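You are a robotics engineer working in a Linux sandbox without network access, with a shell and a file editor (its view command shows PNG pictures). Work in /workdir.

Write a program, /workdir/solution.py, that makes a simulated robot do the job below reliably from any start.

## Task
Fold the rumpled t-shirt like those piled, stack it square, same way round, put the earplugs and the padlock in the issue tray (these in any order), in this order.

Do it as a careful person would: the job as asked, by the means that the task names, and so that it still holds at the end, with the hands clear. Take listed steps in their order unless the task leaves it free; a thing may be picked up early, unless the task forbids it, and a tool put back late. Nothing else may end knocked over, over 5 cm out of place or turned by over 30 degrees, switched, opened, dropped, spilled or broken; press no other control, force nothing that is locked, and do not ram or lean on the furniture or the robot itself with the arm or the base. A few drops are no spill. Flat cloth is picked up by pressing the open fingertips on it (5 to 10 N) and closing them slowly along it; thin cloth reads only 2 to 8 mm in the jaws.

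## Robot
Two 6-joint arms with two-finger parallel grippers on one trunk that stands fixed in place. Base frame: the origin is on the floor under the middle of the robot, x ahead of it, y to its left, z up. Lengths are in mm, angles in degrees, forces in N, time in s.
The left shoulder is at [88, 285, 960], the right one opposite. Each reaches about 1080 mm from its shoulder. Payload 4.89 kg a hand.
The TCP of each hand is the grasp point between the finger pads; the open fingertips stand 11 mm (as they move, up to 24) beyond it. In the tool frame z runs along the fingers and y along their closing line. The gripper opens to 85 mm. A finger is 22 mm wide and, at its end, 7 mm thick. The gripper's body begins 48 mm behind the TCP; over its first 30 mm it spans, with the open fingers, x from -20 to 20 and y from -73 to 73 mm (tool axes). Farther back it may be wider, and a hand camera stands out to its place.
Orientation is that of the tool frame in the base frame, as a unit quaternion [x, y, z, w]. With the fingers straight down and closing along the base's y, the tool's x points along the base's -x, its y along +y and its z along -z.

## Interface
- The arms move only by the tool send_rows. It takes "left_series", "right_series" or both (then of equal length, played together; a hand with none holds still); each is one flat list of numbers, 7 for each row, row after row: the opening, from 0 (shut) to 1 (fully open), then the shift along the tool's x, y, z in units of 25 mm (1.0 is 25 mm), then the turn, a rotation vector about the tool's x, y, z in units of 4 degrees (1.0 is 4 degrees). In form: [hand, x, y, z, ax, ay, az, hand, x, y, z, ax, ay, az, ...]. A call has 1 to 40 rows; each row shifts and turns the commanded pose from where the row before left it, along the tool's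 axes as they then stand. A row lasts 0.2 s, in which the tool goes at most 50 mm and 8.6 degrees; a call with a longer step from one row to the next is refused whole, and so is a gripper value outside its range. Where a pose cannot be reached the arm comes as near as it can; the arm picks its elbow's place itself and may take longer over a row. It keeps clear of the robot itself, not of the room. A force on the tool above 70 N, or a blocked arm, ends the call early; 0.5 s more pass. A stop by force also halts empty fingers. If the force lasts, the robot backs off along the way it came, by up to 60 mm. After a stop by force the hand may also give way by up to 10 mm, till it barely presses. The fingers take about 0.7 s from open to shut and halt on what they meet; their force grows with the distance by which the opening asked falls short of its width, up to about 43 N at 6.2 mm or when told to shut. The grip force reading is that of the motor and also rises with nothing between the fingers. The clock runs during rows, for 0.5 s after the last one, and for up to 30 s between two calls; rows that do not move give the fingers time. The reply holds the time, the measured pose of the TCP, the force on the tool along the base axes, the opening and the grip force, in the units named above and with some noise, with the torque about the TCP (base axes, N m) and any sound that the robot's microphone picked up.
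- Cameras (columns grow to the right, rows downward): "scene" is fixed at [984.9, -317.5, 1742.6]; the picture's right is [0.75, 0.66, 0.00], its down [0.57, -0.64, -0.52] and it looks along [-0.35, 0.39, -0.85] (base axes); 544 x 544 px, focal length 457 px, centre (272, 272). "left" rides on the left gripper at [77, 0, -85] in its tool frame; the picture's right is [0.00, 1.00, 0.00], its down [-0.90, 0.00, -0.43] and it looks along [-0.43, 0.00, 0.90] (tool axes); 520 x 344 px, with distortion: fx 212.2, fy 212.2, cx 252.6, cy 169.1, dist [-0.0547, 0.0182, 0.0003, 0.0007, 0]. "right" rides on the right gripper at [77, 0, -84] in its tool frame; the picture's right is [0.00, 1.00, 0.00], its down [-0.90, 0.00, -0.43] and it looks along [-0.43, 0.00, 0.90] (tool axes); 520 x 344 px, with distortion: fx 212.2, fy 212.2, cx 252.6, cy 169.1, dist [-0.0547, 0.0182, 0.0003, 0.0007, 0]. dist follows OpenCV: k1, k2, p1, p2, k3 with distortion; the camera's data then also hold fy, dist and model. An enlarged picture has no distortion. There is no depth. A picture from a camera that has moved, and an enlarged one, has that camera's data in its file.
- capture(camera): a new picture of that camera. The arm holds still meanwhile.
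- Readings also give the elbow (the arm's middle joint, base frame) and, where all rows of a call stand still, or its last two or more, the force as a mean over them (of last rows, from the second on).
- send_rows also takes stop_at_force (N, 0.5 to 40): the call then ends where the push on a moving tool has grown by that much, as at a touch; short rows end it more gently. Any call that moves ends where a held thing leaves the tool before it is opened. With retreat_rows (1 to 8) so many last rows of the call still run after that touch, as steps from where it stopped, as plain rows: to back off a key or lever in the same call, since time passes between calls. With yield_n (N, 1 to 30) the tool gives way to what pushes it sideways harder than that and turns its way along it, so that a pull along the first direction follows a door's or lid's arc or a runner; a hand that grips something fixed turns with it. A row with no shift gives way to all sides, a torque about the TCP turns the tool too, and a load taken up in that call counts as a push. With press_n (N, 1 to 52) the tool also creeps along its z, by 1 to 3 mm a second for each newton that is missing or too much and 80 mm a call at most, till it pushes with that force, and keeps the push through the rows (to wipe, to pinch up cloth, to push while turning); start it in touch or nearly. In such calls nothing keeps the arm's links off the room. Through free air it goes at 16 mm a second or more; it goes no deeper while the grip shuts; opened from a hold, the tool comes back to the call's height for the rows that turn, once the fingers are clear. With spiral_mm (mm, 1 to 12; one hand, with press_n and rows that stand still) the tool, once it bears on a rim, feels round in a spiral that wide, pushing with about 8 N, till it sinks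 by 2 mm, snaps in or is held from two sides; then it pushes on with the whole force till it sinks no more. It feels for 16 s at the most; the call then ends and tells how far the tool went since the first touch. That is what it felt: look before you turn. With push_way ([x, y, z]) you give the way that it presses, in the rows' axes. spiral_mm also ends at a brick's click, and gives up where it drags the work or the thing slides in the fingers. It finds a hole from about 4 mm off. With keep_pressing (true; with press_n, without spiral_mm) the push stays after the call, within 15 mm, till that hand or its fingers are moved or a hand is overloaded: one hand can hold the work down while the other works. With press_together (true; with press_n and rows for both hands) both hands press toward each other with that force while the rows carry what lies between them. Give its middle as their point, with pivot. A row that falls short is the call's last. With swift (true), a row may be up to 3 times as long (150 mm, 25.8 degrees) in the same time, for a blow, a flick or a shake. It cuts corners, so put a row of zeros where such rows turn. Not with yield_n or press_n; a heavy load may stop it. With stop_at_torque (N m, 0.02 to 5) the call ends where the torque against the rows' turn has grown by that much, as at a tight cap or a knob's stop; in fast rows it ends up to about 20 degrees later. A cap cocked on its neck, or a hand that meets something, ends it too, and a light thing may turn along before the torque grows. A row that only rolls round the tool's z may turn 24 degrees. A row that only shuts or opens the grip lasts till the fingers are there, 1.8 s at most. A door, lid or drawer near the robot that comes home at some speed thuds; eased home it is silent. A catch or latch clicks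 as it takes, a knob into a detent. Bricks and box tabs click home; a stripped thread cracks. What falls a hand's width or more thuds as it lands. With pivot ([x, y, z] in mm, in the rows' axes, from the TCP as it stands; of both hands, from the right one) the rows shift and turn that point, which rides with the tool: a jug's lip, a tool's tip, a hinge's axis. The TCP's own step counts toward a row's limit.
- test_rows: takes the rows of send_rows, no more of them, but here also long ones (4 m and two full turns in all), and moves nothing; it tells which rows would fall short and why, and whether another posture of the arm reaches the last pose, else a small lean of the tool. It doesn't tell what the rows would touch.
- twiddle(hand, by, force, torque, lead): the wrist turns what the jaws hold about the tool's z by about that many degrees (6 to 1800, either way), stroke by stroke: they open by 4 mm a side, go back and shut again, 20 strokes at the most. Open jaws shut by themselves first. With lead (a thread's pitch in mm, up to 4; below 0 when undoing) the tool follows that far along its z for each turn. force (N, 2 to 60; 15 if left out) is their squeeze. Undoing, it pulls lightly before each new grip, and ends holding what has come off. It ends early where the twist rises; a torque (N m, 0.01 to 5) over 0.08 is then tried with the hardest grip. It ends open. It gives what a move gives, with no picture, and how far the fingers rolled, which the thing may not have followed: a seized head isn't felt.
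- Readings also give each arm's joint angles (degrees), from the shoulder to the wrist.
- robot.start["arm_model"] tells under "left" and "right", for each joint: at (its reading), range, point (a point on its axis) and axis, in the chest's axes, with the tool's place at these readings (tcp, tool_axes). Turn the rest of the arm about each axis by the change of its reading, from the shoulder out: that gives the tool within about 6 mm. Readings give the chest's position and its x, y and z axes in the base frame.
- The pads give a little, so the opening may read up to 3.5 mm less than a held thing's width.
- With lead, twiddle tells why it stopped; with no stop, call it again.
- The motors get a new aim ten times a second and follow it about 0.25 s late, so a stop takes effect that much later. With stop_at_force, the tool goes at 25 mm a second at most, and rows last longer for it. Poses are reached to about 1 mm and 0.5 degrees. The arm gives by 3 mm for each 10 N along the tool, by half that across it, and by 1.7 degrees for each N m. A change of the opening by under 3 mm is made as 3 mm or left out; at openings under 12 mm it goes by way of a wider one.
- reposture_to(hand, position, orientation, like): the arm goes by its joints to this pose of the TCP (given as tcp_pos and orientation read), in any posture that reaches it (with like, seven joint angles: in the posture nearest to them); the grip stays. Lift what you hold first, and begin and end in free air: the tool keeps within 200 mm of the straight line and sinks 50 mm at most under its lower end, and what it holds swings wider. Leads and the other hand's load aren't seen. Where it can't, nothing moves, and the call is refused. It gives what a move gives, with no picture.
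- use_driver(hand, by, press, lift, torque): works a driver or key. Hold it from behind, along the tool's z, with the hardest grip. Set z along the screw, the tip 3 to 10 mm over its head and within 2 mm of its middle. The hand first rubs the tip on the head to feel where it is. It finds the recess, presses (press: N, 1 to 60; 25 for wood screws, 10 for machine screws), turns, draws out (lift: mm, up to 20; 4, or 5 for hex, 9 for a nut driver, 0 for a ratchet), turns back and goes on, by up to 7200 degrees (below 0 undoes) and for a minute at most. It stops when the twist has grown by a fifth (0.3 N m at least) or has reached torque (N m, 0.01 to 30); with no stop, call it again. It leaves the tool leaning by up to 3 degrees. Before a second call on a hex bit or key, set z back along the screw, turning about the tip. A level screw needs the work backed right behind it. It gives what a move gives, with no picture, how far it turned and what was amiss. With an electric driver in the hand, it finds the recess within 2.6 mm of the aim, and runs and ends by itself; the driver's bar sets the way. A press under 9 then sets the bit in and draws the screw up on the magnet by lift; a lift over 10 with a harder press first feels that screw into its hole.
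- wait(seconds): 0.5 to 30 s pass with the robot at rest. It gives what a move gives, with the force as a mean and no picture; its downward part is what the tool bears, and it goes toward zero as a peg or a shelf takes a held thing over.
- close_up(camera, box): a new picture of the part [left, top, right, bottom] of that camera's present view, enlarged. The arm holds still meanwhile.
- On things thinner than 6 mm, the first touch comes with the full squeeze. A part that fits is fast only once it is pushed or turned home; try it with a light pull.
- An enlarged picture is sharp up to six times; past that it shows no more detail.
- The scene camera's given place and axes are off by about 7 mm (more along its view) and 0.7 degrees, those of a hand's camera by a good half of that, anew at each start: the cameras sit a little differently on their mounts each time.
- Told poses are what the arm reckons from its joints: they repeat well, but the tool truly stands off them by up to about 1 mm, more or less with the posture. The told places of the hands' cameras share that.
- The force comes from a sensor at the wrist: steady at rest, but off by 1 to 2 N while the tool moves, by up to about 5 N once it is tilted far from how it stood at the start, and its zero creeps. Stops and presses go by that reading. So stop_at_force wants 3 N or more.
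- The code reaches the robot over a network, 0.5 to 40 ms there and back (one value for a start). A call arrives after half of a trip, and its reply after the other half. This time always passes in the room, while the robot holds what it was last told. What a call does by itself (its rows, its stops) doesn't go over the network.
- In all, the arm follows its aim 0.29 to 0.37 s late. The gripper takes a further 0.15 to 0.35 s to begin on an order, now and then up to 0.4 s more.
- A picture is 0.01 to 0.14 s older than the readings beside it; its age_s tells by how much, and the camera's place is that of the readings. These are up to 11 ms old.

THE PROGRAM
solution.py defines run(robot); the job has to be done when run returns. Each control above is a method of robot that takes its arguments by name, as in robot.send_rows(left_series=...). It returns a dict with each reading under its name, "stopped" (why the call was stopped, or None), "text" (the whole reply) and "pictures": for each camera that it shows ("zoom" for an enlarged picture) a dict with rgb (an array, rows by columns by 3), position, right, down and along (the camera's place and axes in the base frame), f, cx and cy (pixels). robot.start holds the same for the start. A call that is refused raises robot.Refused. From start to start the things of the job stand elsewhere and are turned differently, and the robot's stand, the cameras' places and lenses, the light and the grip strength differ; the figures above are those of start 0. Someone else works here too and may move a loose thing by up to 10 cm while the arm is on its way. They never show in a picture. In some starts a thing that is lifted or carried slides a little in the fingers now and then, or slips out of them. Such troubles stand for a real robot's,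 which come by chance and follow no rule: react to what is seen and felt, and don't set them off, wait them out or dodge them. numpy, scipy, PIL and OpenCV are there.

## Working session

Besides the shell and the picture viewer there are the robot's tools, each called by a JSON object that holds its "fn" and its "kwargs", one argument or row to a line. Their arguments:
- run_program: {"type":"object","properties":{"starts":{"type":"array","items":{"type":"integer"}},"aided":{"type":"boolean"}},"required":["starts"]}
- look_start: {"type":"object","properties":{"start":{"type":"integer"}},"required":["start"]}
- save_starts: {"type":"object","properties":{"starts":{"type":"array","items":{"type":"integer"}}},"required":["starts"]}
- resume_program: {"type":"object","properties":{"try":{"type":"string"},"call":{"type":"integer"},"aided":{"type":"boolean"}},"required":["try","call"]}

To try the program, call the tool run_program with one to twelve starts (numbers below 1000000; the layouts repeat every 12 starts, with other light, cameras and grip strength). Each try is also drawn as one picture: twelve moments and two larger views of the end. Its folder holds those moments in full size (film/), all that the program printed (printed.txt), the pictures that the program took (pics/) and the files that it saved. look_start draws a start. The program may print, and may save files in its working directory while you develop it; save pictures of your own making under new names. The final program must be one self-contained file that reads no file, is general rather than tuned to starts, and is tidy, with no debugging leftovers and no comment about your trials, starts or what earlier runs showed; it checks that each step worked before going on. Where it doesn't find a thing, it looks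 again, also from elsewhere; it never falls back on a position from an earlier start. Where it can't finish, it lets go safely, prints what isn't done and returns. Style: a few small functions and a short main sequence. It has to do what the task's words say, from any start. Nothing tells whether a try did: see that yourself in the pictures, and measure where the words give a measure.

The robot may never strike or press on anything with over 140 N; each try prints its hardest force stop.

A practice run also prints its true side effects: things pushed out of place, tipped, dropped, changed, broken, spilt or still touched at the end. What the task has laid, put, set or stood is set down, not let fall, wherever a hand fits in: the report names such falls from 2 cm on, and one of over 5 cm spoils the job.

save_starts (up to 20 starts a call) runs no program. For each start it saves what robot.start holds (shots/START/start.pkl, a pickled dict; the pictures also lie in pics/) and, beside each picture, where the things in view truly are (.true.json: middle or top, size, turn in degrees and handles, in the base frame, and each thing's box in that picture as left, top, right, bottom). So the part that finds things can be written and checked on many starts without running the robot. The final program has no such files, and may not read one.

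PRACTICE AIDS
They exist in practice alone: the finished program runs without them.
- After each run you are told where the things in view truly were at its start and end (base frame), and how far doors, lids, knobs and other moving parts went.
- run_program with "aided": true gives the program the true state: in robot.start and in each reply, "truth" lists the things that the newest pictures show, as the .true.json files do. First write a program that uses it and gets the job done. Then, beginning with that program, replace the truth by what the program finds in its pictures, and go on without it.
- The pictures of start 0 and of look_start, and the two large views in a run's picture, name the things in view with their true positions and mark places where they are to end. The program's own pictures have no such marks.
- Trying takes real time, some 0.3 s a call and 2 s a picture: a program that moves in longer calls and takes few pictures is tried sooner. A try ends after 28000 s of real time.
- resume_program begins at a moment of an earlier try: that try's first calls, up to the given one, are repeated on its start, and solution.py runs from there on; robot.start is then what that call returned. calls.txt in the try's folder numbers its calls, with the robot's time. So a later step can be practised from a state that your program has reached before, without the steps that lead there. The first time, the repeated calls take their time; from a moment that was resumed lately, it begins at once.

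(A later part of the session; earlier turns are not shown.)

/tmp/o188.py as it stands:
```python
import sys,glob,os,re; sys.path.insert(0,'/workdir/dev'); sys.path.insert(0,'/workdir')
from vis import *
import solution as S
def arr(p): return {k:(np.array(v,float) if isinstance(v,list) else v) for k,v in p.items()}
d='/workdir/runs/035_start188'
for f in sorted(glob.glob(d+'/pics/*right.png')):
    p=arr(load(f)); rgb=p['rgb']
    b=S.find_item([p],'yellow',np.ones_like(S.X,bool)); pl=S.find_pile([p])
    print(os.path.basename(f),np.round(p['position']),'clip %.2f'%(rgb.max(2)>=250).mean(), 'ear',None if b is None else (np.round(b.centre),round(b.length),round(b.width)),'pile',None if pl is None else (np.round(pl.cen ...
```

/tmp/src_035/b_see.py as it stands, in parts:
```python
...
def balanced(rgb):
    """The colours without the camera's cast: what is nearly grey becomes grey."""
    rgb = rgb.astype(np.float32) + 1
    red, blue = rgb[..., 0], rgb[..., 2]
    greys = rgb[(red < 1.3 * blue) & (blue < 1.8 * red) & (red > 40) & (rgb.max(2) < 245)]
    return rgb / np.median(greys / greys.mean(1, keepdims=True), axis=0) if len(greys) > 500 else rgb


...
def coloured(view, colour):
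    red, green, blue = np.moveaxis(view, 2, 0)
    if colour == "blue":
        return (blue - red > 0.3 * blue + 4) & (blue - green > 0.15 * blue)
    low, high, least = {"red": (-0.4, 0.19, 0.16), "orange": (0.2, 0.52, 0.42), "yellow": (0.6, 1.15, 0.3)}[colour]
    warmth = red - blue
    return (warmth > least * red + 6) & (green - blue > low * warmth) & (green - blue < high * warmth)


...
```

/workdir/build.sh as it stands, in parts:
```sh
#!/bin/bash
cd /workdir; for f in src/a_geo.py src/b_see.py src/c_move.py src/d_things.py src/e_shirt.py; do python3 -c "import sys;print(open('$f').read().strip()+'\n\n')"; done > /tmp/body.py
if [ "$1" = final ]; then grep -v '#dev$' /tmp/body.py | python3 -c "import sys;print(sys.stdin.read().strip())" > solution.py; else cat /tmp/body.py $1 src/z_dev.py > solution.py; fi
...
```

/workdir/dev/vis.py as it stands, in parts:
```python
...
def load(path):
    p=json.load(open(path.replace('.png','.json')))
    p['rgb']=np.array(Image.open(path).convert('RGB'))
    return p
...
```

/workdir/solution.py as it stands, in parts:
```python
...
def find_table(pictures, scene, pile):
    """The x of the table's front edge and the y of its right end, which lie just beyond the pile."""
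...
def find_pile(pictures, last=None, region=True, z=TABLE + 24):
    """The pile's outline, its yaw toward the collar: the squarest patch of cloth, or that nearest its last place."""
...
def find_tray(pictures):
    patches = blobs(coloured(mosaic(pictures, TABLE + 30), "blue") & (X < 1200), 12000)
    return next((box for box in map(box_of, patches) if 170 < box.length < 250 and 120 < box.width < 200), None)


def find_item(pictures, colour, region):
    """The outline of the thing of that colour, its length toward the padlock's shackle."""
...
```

```bash
cd /workdir && cat dev/ed.py; python3 - <<'E'
p='src/b_see.py'; s=open(p).read()
old='''    """The colours without the camera's cast: what is nearly grey becomes grey."""
    rgb = rgb.astype(np.float32) + 1
    red, blue = rgb[..., 0], rgb[..., 2]
    greys = rgb[(red < 1.3 * blue) & (blue < 1.8 * red) & (red > 40) & (rgb.max(2) < 245)]
    return rgb / np.median(greys / greys.mean(1, keepdims=True), axis=0) if len(greys) > 500 else rgb
'''
new='''    """The colours without the camera's cast: what is nearly grey becomes grey, what is burnt out is not dimmed."""
    rgb = rgb.astype(np.float32) + 1
    red, blue = rgb[..., 0], rgb[..., 2]
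    greys = rgb[(red < 1.3 * blue) & (blue < 1.8 * red) & (red > 40) & (rgb.max(2) < 245)]
    cast = np.median(greys / greys.mean(1, keepdims=True), axis=0) if len(greys) > 500 else 1
    return np.maximum(rgb / cast, rgb * (rgb > 245))
'''
assert old in s; s=s.replace(old,new)
old='"orange": (0.2, 0.52, 0.42), "yellow": (0.6, 1.15, 0.3)}'
assert old in s; s=s.replace(old,'"orange": (0.2, 0.58, 0.42), "yellow": (0.6, 1.4, 0.28)}')
open(p,'w').write(s)
E
./build.sh final; python3 /tmp/o188.py | awk '{print}' | cut -c1-150
```

```text
def sub(p,*pairs):
    p='/workdir/src/'+p; s=open(p).read()
    for a,b in zip(pairs[::2],pairs[1::2]):
        assert s.count(a)==1,(p,a,s.count(a)); s=s.replace(a,b)
    open(p,'w').write(s)
899 solution.py
000_right.png [ 559. -319. 1077.] clip 0.23 ear (array([ 657., -259.]), 69, 51) pile (array([ 889., -379.]), 364, 295)
003_right.png [ 605. -331. 1333.] clip 0.27 ear (array([ 656., -257.]), 69, 48) pile (array([ 888., -376.]), 360, 294)
006_right.png [ 607. -330. 1332.] clip 0.21 ear (array([ 656., -257.]), 69, 49) pile (array([ 888., -377.]), 360, 294)
010_right.png [ 605. -330. 1333.] clip 0.33 ear (array([ 656., -257.]), 69, 48) pile (array([ 888., -376.]), 359, 292)
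013_right.png [ 604. -332. 1332.] clip 0.35 ear (array([ 655., -258.]), 68, 48) pile (array([ 887., -377.]), 358, 294)
016_right.png [ 606. -330. 1333.] clip 0.22 ear (array([ 656., -257.]), 69, 49) pile (array([ 888., -376.]), 360, 294)
019_right.png [ 606. -330. 1334.] clip 0.24 ear (array([ 656., -258.]), 69, 49) pile (array([ 888., -376.]), 361, 294)
023_right.png [ 605. -331. 1333.] clip 0.25 ear (array([ 656., -257.]), 69, 49) pile (array([ 888., -376.]), 360, 294)
025_right.png [ 652. -336. 1014.] clip 0.20 ear (array([ 658., -272.]), 69, 46) pile None
027_right.png [ 674. -349.  954.] clip 0.22 ear (array([ 659., -272.]), 72, 47) pile None
041_right.png [ 604. -331. 1333.] clip 0.27 ear (array([ 604., -549.]), 63, 51) pile (array([ 888., -376.]), 361, 294)
044_right.png [ 606. -212. 1333.] clip 0.22 ear (array([ 605., -548.]), 64, 54) pile (array([ 888., -377.]), 361, 291)
047_right.png [ 605. -331. 1332.] clip 0.28 ear (array([ 605., -549.]), 60, 52) pile (array([ 888., -376.]), 360, 294)
051_right.png [ 606. -209. 1333.] clip 0.23 ear (array([ 606., -547.]), 62, 56) pile (array([ 889., -377.]), 360, 290)
054_right.png [ 605. -450. 1332.] clip 0.27 ear (array([ 605., -550.]), 60, 46) pile (array([ 888., -376.]), 361, 296)
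058_right.png [ 606. -332. 1332.] clip 0.19 ear (array([ 605., -550.]), 64, 50) pile (array([ 888., -377.]), 360, 294)
060_right.png [ 624. -429. 1016.] clip 0.22 ear None pile None
062_right.png [ 631. -456.  955.] clip 0.22 ear None pile None
076_right.png [ 608. -332. 1333.] clip 0.24 ear (array([ 604., -550.]), 62, 50) pile (array([ 888., -376.]), 360, 294)
079_right.png [ 605. -211. 1333.] clip 0.24 ear (array([ 604., -548.]), 62, 54) pile (array([ 888., -378.]), 358, 290)
082_right.png [ 606. -330. 1332.] clip 0.28 ear (array([ 604., -549.]), 62, 48) pile (array([ 888., -376.]), 360, 294)
094_right.png [ 605. -331. 1333.] clip 0.22 ear (array([ 604., -550.]), 62, 50) pile (array([ 888., -377.]), 360, 294)
097_right.png [ 605. -378. 1332.] clip 0.28 ear (array([ 605., -549.]), 60, 48) pile (array([ 888., -377.]), 361, 294)
105_right.png [ 607. -562. 1328.] clip 0.31 ear (array([ 604., -550.]), 62, 46) pile (array([ 889., -548.]), 360, 290)
109_right.png [ 605. -445. 1333.] clip 0.29 ear (array([ 605., -550.]), 60, 46) pile (array([ 889., -548.]), 360, 290)
112_right.png [ 606. -686. 1332.] clip 0.25 ear (array([ 604., -550.]), 66, 50) pile (array([ 890., -546.]), 362, 298)
120_right.png [ 606. -564. 1330.] clip 0.34 ear (array([ 603., -549.]), 60, 44) pile (array([ 889., -558.]), 360, 290)
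123_right.png [ 605. -446. 1332.] clip 0.25 ear (array([ 605., -550.]), 64, 46) pile (array([ 889., -558.]), 360, 290)
126_right.png [ 607. -201. 1333.] clip 0.25 ear (array([ 604., -547.]), 62, 56) pile (array([ 888., -561.]), 359, 291)
134_right.png [571. 138. 985.] clip 0.27 ear None pile None
149_right.png [ 610. -230. 1329.] clip 0.25 ear (array([ 605., -548.]), 64, 54) pile (array([ 888., -561.]), 359, 291)
158_right.png [ 606. -228. 1330.] clip 0.40 ear (array([ 605., -547.]), 60, 52) pile (array([ 888., -561.]), 359, 291)
173_right.png [ 605. -231. 1333.] clip 0.28 ear (array([ 605., -548.]), 64, 54) pile (array([ 888., -562.]), 359, 293)
189_right.png [ 606. -231. 1335.] clip 0.31 ear (array([ 605., -548.]), 64, 54) pile (array([ 888., -562.]), 359, 293)
198_right.png [ 606. -231. 1334.] clip 0.37 ear (array([ 605., -547.]), 60, 52) pile (array([ 888., -561.]), 359, 291)
201_right.png [ 606. -232. 1332.] clip 0.31 ear (array([ 604., -548.]), 62, 54) pile (array([ 888., -561.]), 359, 291)
217_right.png [ 604. -161. 1331.] clip 0.38 ear (array([ 604., -547.]), 62, 56) pile (array([698., 103.]), 680, 334)
232_right.png [ 603. -161. 1332.] clip 0.29 ear (array([ 605., -547.]), 64, 56) pile (array([ 888., -561.]), 360, 294)
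246_right.png [ 604. -327. 1333.] clip 0.31 ear (array([ 604., -549.]), 62, 48) pile (array([ 890., -562.]), 358, 290)
249_right.png [ 606. -209. 1333.] clip 0.25 ear (array([ 605., -548.]), 60, 54) pile (array([ 888., -561.]), 359, 291)
252_right.png [ 607. -453. 1332.] clip 0.32 ear (array([ 605., -550.]), 60, 46) pile (array([ 889., -559.]), 360, 288)
257_right.png [ 606. -330. 1333.] clip 0.29 ear (array([ 605., -550.]), 64, 50) pile (array([ 889., -562.]), 359, 290)
260_right.png [ 605. -211. 1333.] clip 0.26 ear (array([ 604., -548.]), 62, 54) pile (array([ 889., -561.]), 356, 292)
263_right.png [ 606. -332. 1332.] clip 0.26 ear (array([ 604., -549.]), 62, 52) pile (array([ 889., -561.]), 360, 288)
266_right.png [ 606. -210. 1333.] clip 0.22 ear (array([ 605., -548.]), 64, 54) pile (array([ 888., -561.]), 358, 292)
270_right.png [ 604. -330. 1332.] clip 0.22 ear (array([ 605., -550.]), 64, 50) pile (array([ 889., -562.]), 360, 290)
273_right.png [ 606. -213. 1333.] clip 0.25 ear (array([ 604., -548.]), 62, 54) pile (array([ 889., -561.]), 358, 291)
276_right.png [ 606. -329. 1333.] clip 0.32 ear (array([ 605., -548.]), 60, 50) pile (array([ 889., -562.]), 356, 290)
278_right.png [ 683. -707. 1015.] clip 0.20 ear (array([ 601., -556.]), 68, 54) pile (array([ 890., -556.]), 366, 302)
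280_right.png [ 528. -557.  956.] clip 0.14 ear (array([ 606., -554.]), 70, 46) pile None
291_right.png [ 605. -328. 1332.] clip 0.28 ear (array([ 602., -546.]), 62, 50) pile (array([ 890., -562.]), 358, 290)
294_right.png [ 606. -211. 1333.] clip 0.24 ear (array([ 602., -545.]), 62, 56) pile (array([ 888., -562.]), 359, 293)
297_right.png [ 606. -332. 1334.] clip 0.32 ear (array([ 602., -547.]), 62, 48) pile (array([ 888., -562.]), 358, 290)
300_right.png [ 606. -212. 1332.] clip 0.30 ear (array([ 602., -544.]), 62, 54) pile (array([ 887., -561.]), 357, 291)
303_right.png [ 606. -331. 1333.] clip 0.27 ear (array([ 601., -546.]), 64, 50) pile (array([ 889., -562.]), 360, 290)
306_right.png [ 605. -210. 1333.] clip 0.27 ear (array([ 602., -544.]), 62, 54) pile (array([ 888., -561.]), 359, 291)
308_right.png [ 597. -528. 1013.] clip 0.17 ear (array([ 603., -562.]), 64, 46) pile None
311_right.png [ 527. -486.  952.] clip 0.14 ear (array([ 603., -551.]), 68, 48) pile None
313_right.png [ 524. -476.  952.] clip 0.14 ear (array([ 602., -552.]), 70, 51) pile None
323_right.png [ 606. -326. 1332.] clip 0.27 ear (array([ 602., -546.]), 62, 50) pile (array([ 888., -561.]), 358, 288)
326_right.png [ 605. -212. 1334.] clip 0.21 ear (array([ 602., -546.]), 62, 54) pile (array([ 888., -562.]), 359, 293)
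329_right.png [ 605. -100. 1332.] clip 0.17 ear (array([ 601., -544.]), 64, 58) pile (array([ 889., -561.]), 360, 297)
333_right.png [ 607. -560. 1333.] clip 0.25 ear (array([ 601., -548.]), 64, 46) pile (array([ 889., -559.]), 360, 292)
340_right.png [ 604. -252. 1334.] clip 0.21 ear (array([ 602., -546.]), 62, 54) pile (array([ 860., -258.]), 362, 294)
350_right.png [ 608. -216. 1335.] clip 0.27 ear (array([ 601., -545.]), 64, 55) pile (array([ 722., -202.]), 366, 290)
362_right.png [ 607. -212. 1330.] clip 0.28 ear (array([ 602., -544.]), 62, 54) pile (array([ 730., -216.]), 406, 318)
372_right.png [ 611. -247. 1328.] clip 0.24 ear (array([ 602., -545.]), 62, 52) pile (array([ 894., -242.]), 401, 317)
380_right.png [ 603. -377. 1332.] clip 0.29 ear (array([ 600., -546.]), 62, 46) pile (array([ 903., -365.]), 403, 317)
384_right.png [ 605. -257. 1332.] clip 0.19 ear (array([ 601., -546.]), 64, 54) pile (array([ 904., -371.]), 402, 319)
387_right.png [ 605. -331. 1333.] clip 0.25 ear (array([ 601., -546.]), 60, 50) pile (array([ 902., -368.]), 401, 317)
396_right.png [ 605. -330. 1333.] clip 0.29 ear (array([ 601., -545.]), 60, 48) pile (array([ 904., -367.]), 402, 316)
399_right.png [ 606. -331. 1333.] clip 0.21 ear (array([ 602., -546.]), 62, 50) pile (array([ 903., -368.]), 403, 318)
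402_right.png [ 604. -331. 1333.] clip 0.22 ear (array([ 602., -546.]), 62, 50) pile (array([ 903., -368.]), 402, 318)
405_right.png [ 607. -209. 1333.] clip 0.29 ear (array([ 602., -544.]), 62, 54) pile (array([ 905., -372.]), 401, 318)
408_right.png [ 606. -450. 1332.] clip 0.23 ear (array([ 601., -548.]), 60, 46) pile (array([ 903., -362.]), 403, 321)
414_right.png [ 605. -331. 1333.] clip 0.24 ear (array([ 601., -546.]), 60, 50) pile (array([ 903., -368.]), 403, 318)
417_right.png [ 605. -331. 1333.] clip 0.22 ear (array([ 601., -546.]), 64, 50) pile (array([ 903., -368.]), 403, 318)
420_right.png [ 606. -330. 1333.] clip 0.18 ear (array([ 601., -547.]), 64, 52) pile (array([ 903., -368.]), 403, 318)
423_right.png [ 606. -211. 1334.] clip 0.25 ear (array([ 601., -544.]), 64, 54) pile (array([ 904., -373.]), 401, 318)
426_right.png [ 606. -331. 1332.] clip 0.27 ear (array([ 601., -546.]), 60, 50) pile (array([ 903., -368.]), 402, 317)
429_right.png [ 605. -212. 1333.] clip 0.18 ear (array([ 602., -545.]), 62, 56) pile (array([ 904., -373.]), 401, 319)
431_right.png [ 524. -525. 1015.] clip 0.16 ear (array([ 602., -550.]), 66, 46) pile None
434_right.png [ 605. -330. 1333.] clip 0.28 ear (array([ 602., -546.]), 62, 50) pile (array([ 903., -368.]), 402, 317)
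437_right.png [ 605. -212. 1333.] clip 0.27 ear (array([ 601., -544.]), 64, 54) pile (array([ 904., -373.]), 401, 318)
439_right.png [ 523. -524.  955.] clip 0.12 ear (array([ 603., -552.]), 68, 46) pile None
441_right.png [ 521. -546.  955.] clip 0.15 ear (array([ 603., -552.]), 68, 46) pile None
452_right.png [ 605. -330. 1333.] clip 0.22 ear (array([727.,  35.]), 72, 48) pile (array([ 903., -368.]), 403, 318)
455_right.png [ 605. -330. 1333.] clip 0.21 ear (array([725.,  36.]), 74, 48) pile (array([ 903., -368.]), 402, 318)
458_right.png [ 606. -330. 1333.] clip 0.21 ear (array([726.,  36.]), 74, 46) pile (array([ 903., -368.]), 403, 319)
461_right.png [ 605. -330. 1333.] clip 0.25 ear (array([725.,  36.]), 74, 48) pile (array([ 903., -368.]), 403, 317)
464_right.png [ 604. -213. 1333.] clip 0.26 ear (array([727.,  35.]), 72, 48) pile (array([ 904., -373.]), 401, 317)
467_right.png [ 606. -331. 1333.] clip 0.28 ear (array([726.,  36.]), 74, 46) pile (array([ 904., -367.]), 402, 316)
470_right.png [ 606. -210. 1333.] clip 0.24 ear (array([727.,  34.]), 70, 48) pile (array([ 904., -373.]), 401, 318)
472_right.png [ 525. -453. 1014.] clip 0.17 ear None pile None
475_right.png [ 525. -472.  954.] clip 0.15 ear None pile None
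485_right.png [ 605. -330. 1332.] clip 0.20 ear (array([726.,  36.]), 74, 46) pile (array([ 903., -368.]), 403, 319)
488_right.png [ 607. -331. 1333.] clip 0.27 ear (array([726.,  36.]), 74, 46) pile (array([ 903., -367.]), 402, 317)
491_right.png [ 604. -331. 1333.] clip 0.26 ear (array([726.,  36.]), 74, 46) pile (array([ 903., -367.]), 402, 317)
501_right.png [ 606. -331. 1333.] clip 0.28 ear (array([859., 460.]), 90, 50) pile (array([ 903., -368.]), 403, 317)
504_right.png [ 605. -332. 1333.] clip 0.29 ear (array([859., 460.]), 90, 50) pile (array([ 903., -367.]), 402, 316)
```

```bash
cd /workdir && cat > /tmp/reg.py <<'E'
import sys,glob,os,re; sys.path.insert(0,'/workdir/dev'); sys.path.insert(0,'/workdir')
from vis import *
import importlib.util
cv2.setNumThreads(1)
def mod(p,n):
    spec=importlib.util.spec_from_file_location(n,p); S=importlib.util.module_from_spec(spec); spec.loader.exec_module(S); return S
O,N=mod('/tmp/solution_035.py','o'),mod('/workdir/solution.py','n')
def arr(p): return {k:(np.array(v,float) if isinstance(v,list) else v) for k,v in p.items()}
half=int(sys.argv[1]); seen=set(); cnt=0
for d in sorted(glob.glob('/workdir/runs/*_start*'))[::-1]:
    n=int(re.findall(r'\d+',d)[-1])
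    if n in seen or n%2!=half or n<48: continue
    R=sorted(glob.glob(d+'/pics/*right.png')); Lf=sorted(glob.glob(d+'/pics/*left.png'))
    if len(R)<4 or len(Lf)<4: continue
    seen.add(n); P=[arr(load(Lf[1])),arr(load(R[1]))]; sc=arr(load(d+'/pics/000_scene.png'))
    res=[]
    for S in (O,N):
        pile=S.find_pile(P)
        if pile is None: res.append(None); continue
        fr,en=S.find_table(P,sc,pile); top=(S.X>fr-10)&(S.X<1300)&(S.Y>en-130)&(S.Y<en+1430)
        bs=[pile,S.find_tray(P),S.find_item(P,'yellow',top),S.find_item(P,'red',top)]
        res.append([np.array([fr,en])]+[None if b is None else np.array([*b.centre,b.yaw,b.length,b.width]) for b in bs])
    cnt+=1
    if res[0] is None or res[1] is None: print(n,'no pile',res[0] is None,res[1] is None); continue
    for name,a,b in zip(('table','pile','tray','ear','lock'),*res):
        if (a is None)!=(b is None) or (a is not None and abs(a-b).max()>4): print(n,name,None if a is None else np.round(a),None if b is None else np.round(b),flush=True)
        elif a is None: print(n,name,'both none',flush=True)
print('checked',cnt)
E
(python3 /tmp/reg.py 0 > /tmp/reg0.txt 2>&1 &) ; timeout 560 python3 /tmp/reg.py 1 > /tmp/reg1.txt 2>&1; sleep 10; cat /tmp/reg0.txt /tmp/reg1.txt
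```

```text
188 ear [ 650. -258.  -86.   68.   39.] [ 656. -257.  -82.   69.   48.]
188 lock None [ 625. -349.  261.   48.   25.]
170 ear [ 659. -355.  -90.   68.   48.] [ 659. -356.   85.   69.   49.]
134 ear [ 665. -356.  -90.   66.   48.] [ 665. -356.   85.   68.   48.]
checked 72
81 lock [ 727. -431.  275.   48.   47.] [ 727. -430.  270.   48.   46.]
checked 72
```

```bash
cd /workdir && cp solution.py /tmp/solution_036.py && rm -rf /tmp/src_036 && cp -r src /tmp/src_036 && diff /tmp/solution_035.py solution.py; awk 'length>120' solution.py | wc -l; python3 -m pyflakes solution.py 2>/dev/null
```

```text
111c111
<     """The colours without the camera's cast: what is nearly grey becomes grey."""
---
>     """The colours without the camera's cast: what is nearly grey becomes grey, what is burnt out is not dimmed."""
115c115,116
<     return rgb / np.median(greys / greys.mean(1, keepdims=True), axis=0) if len(greys) > 500 else rgb
---
>     cast = np.median(greys / greys.mean(1, keepdims=True), axis=0) if len(greys) > 500 else 1
>     return np.maximum(rgb / cast, rgb * (rgb > 245))
144c145
<     low, high, least = {"red": (-0.4, 0.19, 0.16), "orange": (0.2, 0.52, 0.42), "yellow": (0.6, 1.15, 0.3)}[colour]
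---
>     low, high, least = {"red": (-0.4, 0.19, 0.16), "orange": (0.2, 0.58, 0.42), "yellow": (0.6, 1.4, 0.28)}[colour]
0
```

{"fn": "run_program", "kwargs": {
  "starts": [192,193,194,195,196,197,198,199,200,201,202,203]
}}

```text
start 192: the program ran to its end; ended at 481 s after 280 calls; force stops 0; side effects: none; picture: runs/036_start192/film.png
truly, at the start (base frame, mm): rumpled orange t-shirt middle [859.0, 139.0, 759.0], its own corners (two of the hem, then the upper outer ends) [[758.0, 264.0, 743.0], [861.0, 79.0, 755.0], [821.0, 199.0, 741.0], [827.0, 369.0, 741.0]], the middle of its top edge [894.0, 227.0, 742.0], 26% lying open; earplugs middle [666.0, -253.0, 751.0], turned -71.0 degrees; issue tray top [812.0, 546.0, 744.0], turned -70.0 degrees; padlock middle [685.0, -85.0, 750.0], turned 17.0 degrees
truly, at the end (base frame, mm): rumpled orange t-shirt middle [905.0, -368.0, 790.0], its own corners (two of the hem, then the upper outer ends) [[1024.0, -298.0, 787.0], [1039.0, -418.0, 787.0], [968.0, -282.0, 789.0], [975.0, -403.0, 788.0]], the middle of its top edge [1094.0, -349.0, 781.0], 30% lying open; earplugs middle [860.0, 579.0, 755.0], turned -71.0 degrees; issue tray top [813.0, 550.0, 744.0], turned -70.0 degrees; padlock middle [769.0, 569.0, 754.0], turned 19.0 degrees

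start 193: the program ran to its end; ended at 532 s after 300 calls; force stops 0; side effects: none; picture: runs/036_start193/film.png
truly, at the start (base frame, mm): rumpled orange t-shirt middle [867.0, 0.0, 759.0], its own corners (two of the hem, then the upper outer ends) [[783.0, 136.0, 743.0], [863.0, -60.0, 755.0], [837.0, 64.0, 741.0], [865.0, 232.0, 741.0]], the middle of its top edge [913.0, 83.0, 742.0], 25% lying open; earplugs middle [752.0, -313.0, 751.0], turned -88.0 degrees; issue tray top [941.0, 336.0, 744.0], turned -92.0 degrees; padlock middle [712.0, -486.0, 750.0], turned -170.0 degrees; issue tray middle [941.0, 336.0, 757.0], turned -92.0 degrees
truly, at the end (base frame, mm): rumpled orange t-shirt middle [959.0, -521.0, 790.0], its own corners (two of the hem, then the upper outer ends) [[1051.0, -442.0, 788.0], [1070.0, -520.0, 785.0], [1032.0, -445.0, 790.0], [1034.0, -530.0, 788.0]], the middle of its top edge [1145.0, -468.0, 781.0], 30% lying open; earplugs middle [982.0, 347.0, 755.0], turned -92.0 degrees; issue tray top [941.0, 337.0, 744.0], turned -92.0 degrees; padlock middle [894.0, 337.0, 754.0], turned 177.0 degrees

start 194: the program ran to its end; ended at 561 s after 309 calls; force stops 0; side effects: none; picture: runs/036_start194/film.png
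truly, at the start (base frame, mm): rumpled orange t-shirt middle [821.0, 0.0, 759.0], its own corners (two of the hem, then the upper outer ends) [[756.0, 146.0, 743.0], [808.0, -59.0, 755.0], [800.0, 68.0, 741.0], [850.0, 230.0, 741.0]], the middle of its top edge [877.0, 75.0, 742.0], 26% lying open; earplugs middle [664.0, -359.0, 751.0], turned -95.0 degrees; issue tray top [810.0, 367.0, 744.0], turned -57.0 degrees; padlock middle [679.0, -541.0, 750.0], turned -178.0 degrees; issue tray middle [810.0, 367.0, 757.0], turned -57.0 degrees
truly, at the end (base frame, mm): rumpled orange t-shirt middle [916.0, -502.0, 790.0], its own corners (two of the hem, then the upper outer ends) [[1044.0, -480.0, 787.0], [1030.0, -542.0, 788.0], [994.0, -457.0, 789.0], [996.0, -548.0, 792.0]], the middle of its top edge [1099.0, -512.0, 781.0], 29% lying open; earplugs middle [856.0, 389.0, 755.0], turned -58.0 degrees; issue tray top [812.0, 367.0, 744.0], turned -57.0 degrees; padlock middle [784.0, 328.0, 754.0], turned -147.0 degrees

start 195: the program ran to its end; ended at 518 s after 292 calls; force stops 0; side effects: none; picture: runs/036_start195/film.png
truly, at the start (base frame, mm): rumpled orange t-shirt middle [771.0, 103.0, 759.0], its own corners (two of the hem, then the upper outer ends) [[691.0, 241.0, 743.0], [764.0, 43.0, 755.0], [743.0, 168.0, 741.0], [776.0, 335.0, 741.0]], the middle of its top edge [819.0, 184.0, 742.0], 26% lying open; earplugs middle [630.0, -181.0, 751.0], turned -77.0 degrees; issue tray top [852.0, 445.0, 744.0], turned -107.0 degrees; padlock middle [636.0, -393.0, 750.0], turned -179.0 degrees
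truly, at the end (base frame, mm): rumpled orange t-shirt middle [903.0, -391.0, 790.0], its own corners (two of the hem, then the upper outer ends) [[1006.0, -351.0, 789.0], [1014.0, -441.0, 787.0], [980.0, -386.0, 790.0], [986.0, -365.0, 798.0]], the middle of its top edge [1100.0, -369.0, 781.0], 30% lying open; earplugs middle [898.0, 425.0, 755.0], turned -107.0 degrees; issue tray top [852.0, 442.0, 744.0], turned -107.0 degrees; padlock middle [806.0, 432.0, 754.0], turned 163.0 degrees

start 196: the program ran to its end; ended at 599 s after 324 calls; force stops 0; side effects: none; picture: runs/036_start196/film.png
truly, at the start (base frame, mm): rumpled orange t-shirt middle [777.0, -17.0, 759.0], its own corners (two of the hem, then the upper outer ends) [[667.0, 100.0, 743.0], [784.0, -77.0, 755.0], [735.0, 40.0, 741.0], [729.0, 210.0, 741.0]], the middle of its top edge [805.0, 73.0, 742.0], 26% lying open; earplugs middle [643.0, -306.0, 751.0], turned -99.0 degrees; issue tray top [751.0, 359.0, 744.0], turned -60.0 degrees; padlock middle [640.0, -533.0, 750.0], turned -169.0 degrees; folded orange t-shirt middle [897.0, -508.0, 769.0], turned -79.0 degrees; folded orange t-shirt middle [913.0, -506.0, 749.0], turned -81.0 degrees; issue tray middle [751.0, 359.0, 757.0], turned -60.0 degrees
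truly, at the end (base frame, mm): rumpled orange t-shirt middle [880.0, -513.0, 790.0], its own corners (two of the hem, then the upper outer ends) [[939.0, -390.0, 787.0], [1003.0, -507.0, 785.0], [936.0, -418.0, 794.0], [978.0, -516.0, 792.0]], the middle of its top edge [1075.0, -466.0, 781.0], 31% lying open; earplugs middle [790.0, 365.0, 755.0], turned -60.0 degrees; issue tray top [752.0, 352.0, 744.0], turned -60.0 degrees; padlock middle [722.0, 309.0, 754.0], turned -150.0 degrees

start 197: the program ran to its end; ended at 532 s after 302 calls; force stops 0; side effects: ear plugs broken; picture: runs/036_start197/film.png
truly, at the start (base frame, mm): rumpled orange t-shirt middle [726.0, 194.0, 759.0], its own corners (two of the hem, then the upper outer ends) [[620.0, 313.0, 743.0], [732.0, 133.0, 755.0], [686.0, 252.0, 741.0], [685.0, 422.0, 741.0]], the middle of its top edge [757.0, 283.0, 742.0], 26% lying open; earplugs middle [621.0, -187.0, 751.0], turned -90.0 degrees; issue tray top [769.0, 557.0, 744.0], turned -72.0 degrees; padlock middle [619.0, -295.0, 750.0], turned -178.0 degrees; folded orange t-shirt middle [860.0, -294.0, 769.0], turned -92.0 degrees; folded orange t-shirt middle [877.0, -305.0, 749.0], turned -95.0 degrees; issue tray middle [769.0, 557.0, 757.0], turned -72.0 degrees
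truly, at the end (base frame, mm): rumpled orange t-shirt middle [836.0, -287.0, 790.0], its own corners (two of the hem, then the upper outer ends) [[964.0, -232.0, 788.0], [943.0, -331.0, 791.0], [940.0, -230.0, 789.0], [887.0, -325.0, 792.0]], the middle of its top edge [1025.0, -287.0, 781.0], 29% lying open; earplugs middle [817.0, 564.0, 755.0], turned -72.0 degrees; issue tray top [769.0, 550.0, 744.0], turned -72.0 degrees; padlock middle [735.0, 522.0, 754.0], turned -162.0 degrees

start 198: the program ran to its end; ended at 588 s after 322 calls; force stops 0; side effects: none; picture: runs/036_start198/film.png
truly, at the start (base frame, mm): rumpled orange t-shirt middle [846.0, 115.0, 759.0], its own corners (two of the hem, then the upper outer ends) [[754.0, 246.0, 743.0], [844.0, 54.0, 755.0], [812.0, 177.0, 741.0], [830.0, 346.0, 741.0]], the middle of its top edge [886.0, 200.0, 742.0], 26% lying open; earplugs middle [697.0, -318.0, 751.0], turned -79.0 degrees; issue tray top [881.0, 445.0, 744.0], turned -83.0 degrees; padlock middle [707.0, -433.0, 750.0], turned 176.0 degrees
truly, at the end (base frame, mm): rumpled orange t-shirt middle [946.0, -400.0, 790.0], its own corners (two of the hem, then the upper outer ends) [[1067.0, -361.0, 788.0], [1038.0, -457.0, 786.0], [1048.0, -353.0, 790.0], [1018.0, -440.0, 788.0]], the middle of its top edge [1145.0, -416.0, 780.0], 30% lying open; earplugs middle [915.0, 450.0, 755.0], turned -83.0 degrees; issue tray top [879.0, 445.0, 744.0], turned -83.0 degrees; padlock middle [832.0, 424.0, 754.0], turned -173.0 degrees
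Trying again: stopped in row 6 (right hand): the held thing left the tool; the commanded pose is now the measured one

start 199: the program ran to its end; ended at 541 s after 297 calls; force stops 0; side effects: none; picture: runs/036_start199/film.png
truly, at the start (base frame, mm): rumpled orange t-shirt middle [792.0, 136.0, 759.0], its own corners (two of the hem, then the upper outer ends) [[678.0, 249.0, 743.0], [802.0, 76.0, 755.0], [748.0, 191.0, 741.0], [736.0, 361.0, 741.0]], the middle of its top edge [817.0, 227.0, 742.0], 25% lying open; earplugs middle [675.0, -257.0, 751.0], turned 127.0 degrees; issue tray top [770.0, 555.0, 744.0], turned -90.0 degrees; padlock middle [686.0, -355.0, 750.0], turned -174.0 degrees; issue tray middle [770.0, 555.0, 757.0], turned -90.0 degrees; folded orange t-shirt middle [922.0, -350.0, 769.0], turned -87.0 degrees
truly, at the end (base frame, mm): rumpled orange t-shirt middle [903.0, -363.0, 789.0], its own corners (two of the hem, then the upper outer ends) [[1012.0, -284.0, 788.0], [1022.0, -391.0, 786.0], [980.0, -283.0, 789.0], [975.0, -394.0, 789.0]], the middle of its top edge [1095.0, -344.0, 781.0], 30% lying open; earplugs middle [818.0, 573.0, 755.0], turned 90.0 degrees; issue tray top [769.0, 562.0, 744.0], turned -90.0 degrees; padlock middle [728.0, 555.0, 754.0], turned 180.0 degrees

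start 200: the program ran to its end; ended at 527 s after 299 calls; force stops 0; side effects: none; picture: runs/036_start200/film.png
truly, at the start (base frame, mm): rumpled orange t-shirt middle [728.0, 80.0, 759.0], its own corners (two of the hem, then the upper outer ends) [[628.0, 205.0, 743.0], [730.0, 20.0, 755.0], [690.0, 140.0, 741.0], [698.0, 311.0, 741.0]], the middle of its top edge [763.0, 168.0, 742.0], 25% lying open; earplugs middle [663.0, -265.0, 751.0], turned -82.0 degrees; issue tray top [820.0, 431.0, 744.0], turned -93.0 degrees; padlock middle [632.0, -387.0, 750.0], turned -178.0 degrees; issue tray middle [820.0, 431.0, 757.0], turned -93.0 degrees
truly, at the end (base frame, mm): rumpled orange t-shirt middle [876.0, -375.0, 790.0], its own corners (two of the hem, then the upper outer ends) [[993.0, -344.0, 788.0], [996.0, -418.0, 788.0], [963.0, -324.0, 790.0], [948.0, -418.0, 791.0]], the middle of its top edge [1061.0, -376.0, 781.0], 29% lying open; earplugs middle [872.0, 429.0, 755.0], turned -92.0 degrees; issue tray top [821.0, 430.0, 744.0], turned -92.0 degrees; padlock middle [776.0, 417.0, 754.0], turned 178.0 degrees
Trying again: the right hand holds nothing

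start 201: the program ran to its end; ended at 540 s after 310 calls; force stops 0; side effects: none; picture: runs/036_start201/film.png
truly, at the start (base frame, mm): rumpled orange t-shirt middle [886.0, 98.0, 759.0], its own corners (two of the hem, then the upper outer ends) [[816.0, 242.0, 743.0], [876.0, 39.0, 755.0], [863.0, 165.0, 741.0], [908.0, 330.0, 741.0]], the middle of its top edge [940.0, 176.0, 742.0], 25% lying open; earplugs middle [723.0, -282.0, 751.0], turned -74.0 degrees; issue tray top [895.0, 442.0, 744.0], turned -113.0 degrees; padlock middle [725.0, -446.0, 750.0], turned -173.0 degrees
truly, at the end (base frame, mm): rumpled orange t-shirt middle [959.0, -387.0, 790.0], its own corners (two of the hem, then the upper outer ends) [[1027.0, -324.0, 790.0], [1083.0, -408.0, 786.0], [1017.0, -292.0, 795.0], [1042.0, -408.0, 790.0]], the middle of its top edge [1156.0, -346.0, 781.0], 30% lying open; earplugs middle [942.0, 425.0, 755.0], turned -110.0 degrees; issue tray top [894.0, 444.0, 744.0], turned -111.0 degrees; padlock middle [852.0, 447.0, 754.0], turned 159.0 degrees
Trying again: the fingers met something at the earplugs

start 202: the program ran to its end; ended at 609 s after 335 calls; force stops 0; side effects: none; picture: runs/036_start202/film.png
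truly, at the start (base frame, mm): rumpled orange t-shirt middle [855.0, 205.0, 759.0], its own corners (two of the hem, then the upper outer ends) [[749.0, 325.0, 743.0], [860.0, 144.0, 755.0], [815.0, 263.0, 741.0], [814.0, 433.0, 741.0]], the middle of its top edge [887.0, 294.0, 742.0], 26% lying open; earplugs middle [745.0, -109.0, 751.0], turned -113.0 degrees; issue tray top [832.0, 600.0, 744.0], turned -64.0 degrees; padlock middle [762.0, -294.0, 750.0], turned 169.0 degrees
truly, at the end (base frame, mm): rumpled orange t-shirt middle [1062.0, -264.0, 791.0], its own corners (two of the hem, then the upper outer ends) [[1183.0, -237.0, 793.0], [1177.0, -282.0, 785.0], [1129.0, -187.0, 788.0], [1140.0, -284.0, 789.0]], the middle of its top edge [1240.0, -218.0, 781.0], 28% lying open; earplugs middle [877.0, 632.0, 755.0], turned -64.0 degrees; issue tray top [833.0, 602.0, 744.0], turned -64.0 degrees; padlock middle [802.0, 580.0, 754.0], turned -154.0 degrees
Trying again: the right hand holds nothing

start 203: the program ran to its end; ended at 537 s after 309 calls; force stops 0; side effects: none; picture: runs/036_start203/film.png
truly, at the start (base frame, mm): rumpled orange t-shirt middle [774.0, -9.0, 759.0], its own corners (two of the hem, then the upper outer ends) [[655.0, 98.0, 743.0], [787.0, -68.0, 755.0], [727.0, 44.0, 741.0], [706.0, 213.0, 741.0]], the middle of its top edge [795.0, 84.0, 742.0], 26% lying open; earplugs middle [649.0, -249.0, 751.0], turned 115.0 degrees; issue tray top [721.0, 385.0, 744.0], turned -57.0 degrees; padlock middle [628.0, -511.0, 750.0], turned 164.0 degrees; issue tray middle [721.0, 385.0, 757.0], turned -57.0 degrees; folded orange t-shirt middle [916.0, -507.0, 769.0], turned -77.0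 degrees; folded orange t-shirt middle [932.0, -506.0, 749.0], turned -79.0 degrees
truly, at the end (base frame, mm): rumpled orange t-shirt middle [911.0, -511.0, 789.0], its own corners (two of the hem, then the upper outer ends) [[1003.0, -415.0, 788.0], [1041.0, -492.0, 787.0], [959.0, -421.0, 789.0], [993.0, -511.0, 790.0]], the middle of its top edge [1070.0, -423.0, 781.0], 29% lying open; earplugs middle [746.0, 423.0, 755.0], turned 124.0 degrees; issue tray top [720.0, 394.0, 744.0], turned -56.0 degrees; padlock middle [677.0, 360.0, 754.0], turned -147.0 degrees
Trying again: stopped in row 14 (right hand): the held thing left the tool; the commanded pose is now the measured one
```

```bash
cd /workdir; grep -il "broken" runs/*/printed.txt runs/*/calls.txt 2>/dev/null | head; wc runs/036_start197/calls.txt; head -c 5000 runs/036_start197/calls.txt; ls runs/036_start197/film
```

```text
 302 1208 6227 runs/036_start197/calls.txt
1 2.5 s send_rows
2 2.5 s capture
3 2.5 s capture
4 3.7 s send_rows
5 3.7 s capture
6 3.7 s capture
7 6.6 s send_rows
8 6.6 s capture
9 6.6 s capture
10 9.0 s send_rows
11 9.0 s capture
12 9.1 s capture
13 11.1 s send_rows
14 11.1 s capture
15 11.1 s capture
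16 12.5 s send_rows
17 12.5 s capture
18 12.5 s capture
19 13.9 s send_rows
20 13.9 s capture
21 13.9 s capture
22 17.1 s send_rows
23 17.1 s capture
24 18.3 s send_rows
25 18.3 s capture
26 19.4 s send_rows
27 22.6 s send_rows
28 24.0 s send_rows
29 27.9 s send_rows
30 30.8 s send_rows
31 32.0 s send_rows
32 33.2 s send_rows
33 36.0 s send_rows
34 36.0 s capture
35 36.0 s capture
36 37.4 s send_rows
37 37.4 s capture
38 37.4 s capture
39 38.6 s send_rows
40 38.6 s capture
41 38.6 s capture
42 42.2 s send_rows
43 42.2 s capture
44 43.4 s send_rows
45 43.4 s capture
46 44.3 s send_rows
47 47.5 s send_rows
48 49.5 s send_rows
49 53.4 s send_rows
50 56.2 s send_rows
51 57.5 s send_rows
52 58.7 s send_rows
53 61.5 s send_rows
54 61.5 s capture
55 61.5 s capture
56 63.5 s send_rows
57 63.5 s capture
58 63.5 s capture
59 66.3 s send_rows
60 68.3 s send_rows
61 69.5 s send_rows
62 71.1 s send_rows
63 72.5 s send_rows
64 73.8 s send_rows
65 76.4 s send_rows
66 76.4 s capture
67 76.4 s capture
68 78.2 s send_rows
69 78.2 s capture
70 78.2 s capture
71 81.0 s send_rows
72 82.9 s send_rows
73 86.5 s send_rows
74 87.6 s send_rows
75 90.5 s send_rows
76 90.5 s capture
77 90.6 s capture
78 93.3 s send_rows
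79 95.3 s send_rows
80 96.9 s send_rows
81 99.9 s send_rows
82 99.9 s capture
83 99.9 s capture
84 103.0 s send_rows
85 103.0 s capture
86 103.0 s capture
87 107.2 s send_rows
88 109.8 s send_rows
89 112.0 s send_rows
90 114.2 s send_rows
91 118.3 s send_rows
92 118.3 s capture
93 121.1 s send_rows
94 123.0 s send_rows
95 124.4 s send_rows
96 125.6 s send_rows
97 130.9 s send_rows
98 132.1 s send_rows
99 140.8 s send_rows
100 142.2 s send_rows
101 143.4 s send_rows
102 145.2 s send_rows
103 148.0 s send_rows
104 148.0 s capture
105 148.0 s capture
106 151.0 s send_rows
107 153.1 s send_rows
108 155.2 s send_rows
109 158.0 s send_rows
110 161.5 s send_rows
111 161.5 s capture
112 161.5 s capture
113 164.5 s send_rows
114 166.9 s send_rows
115 169.4 s send_rows
116 172.2 s send_rows
117 174.0 s send_rows
118 176.0 s send_rows
119 178.0 s send_rows
120 181.0 s send_rows
121 184.2 s send_rows
122 184.2 s capture
123 184.2 s capture
124 185.8 s send_rows
125 185.8 s capture
126 185.8 s capture
127 189.4 s send_rows
128 191.2 s send_rows
129 193.1 s send_rows
130 198.7 s send_rows
131 201.0 s send_rows
132 205.8 s send_rows
133 208.5 s send_rows
134 214.3 s send_rows
135 216.3 s send_rows
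136 217.5 s send_rows
137 221.5 s send_rows
138 221.5 s capture
139 221.5 s capture
140 224.9 s send_rows
141 226.8 s send_rows
142 228.7 s send_rows
143 234.9 s send_rows
144 241.9 s send_rows
145 246.2 s send_rows
146 248.3 s send_rows
147 252.0 s send_rows
148 253.4 s send_rows
149 254.6 s send_rows
150 257.6 s send_rows
151 257.6 s capture
152 257.6 s capture
153 261.1 s send_rows
154 263.7 s send_rows
155 266.1 s send_rows
156 272.3 s send_rows
157 279.3 s send_rows
158 283.1 s send_rows
159 287.4 s send_rows
160 288.8 s send_rows
161 290.0 s send_rows
162 293.2 s send_rows
163 293.2 s capture
164 293.2 s capture
165 294.4 s send_rows
166 294.4 s capture
167 294.4 s capture
168 295.8 s send_rows
169 295.8 s capture
170 295.8 s capture
171 297.1 s send_rows
172 297.1 s capture
173 297.1 s capture
174 300.0 s send_rows
175 300.0 s capture
176 300.0 s capture
177 303.5 s send_rows
178 303.5 s capture
179 303.5 s capture
180 307.1 s send_rows
181 309.1 s send_rows
182 313.5 s send_rows
183 317.4 s send_rows
184 317.4 s capture
185 317.4 s capture
186 321.2 s send_rows
187 325.1 s send_rows
188 326.1 s send_rows
189 329.1 s send_rows
190 336.6 s send_rows
191 338.0 s send_rows
192 342.7 s send_rows
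193 342.7 s capture
194 342.7 s capture
195 346.9 s send_rows
196 348.9 s send_rows
197 351.2 s send_rows
198 356.9 s send_rows
199 364.0 s send_rows
200 370.3 s send_rows
201 371.7 s send_rows
202 372.9 s send_rows
203 378.0 s send_rows
204 378.0 s capture
205 378.0 s capture
206 382.3 s send_rows
207 385.3 s send_rows
208 386.3 s send_rows
209 389.3 s send_rows
210 396.8 s send_rows
211 397.8 s send_rows
212 399.9 s send_rows
213 403.5 s send_rows
214 403.5 s capture
215 403.5 s capture
216 408.7 s send_rows
217 412.1 s send_rows
218 413.0 s send_rows
219 414.8 s send_rows
220 415.6 s send_rows
221 420.1 s send_rows
222 420.1 s capture
223 420.1 s capture
224 422.7 s send_rows
225 422.7 s capture
226 422.7 s capture
227 425.7 s send_rows
228 427.7 s send_rows
229 429.3 s send_rows
230 434.7 s send_rows
231 435.9 s send_rows
232 437.2 s send_rows
233 439.6 s send_rows
234 439.6 s capture
235 439.6 s capture
236 440.8 s send_rows
237 440.8 s capture
238 440.8 s capture
239 444.0 s send_rows
240 444.0 s capture
241 444.0 s capture
242 446.0 s send_rows
243 446.0 s capture
244 446.1 s capture
200_0s.png
01_24s.png
02_48s.png
03_73s.png
04_100s.png
05_131s.png
06_161s.png
07_214s.png
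08_272s.png
09_343s.png
10_435s.png
11_532s.png
```

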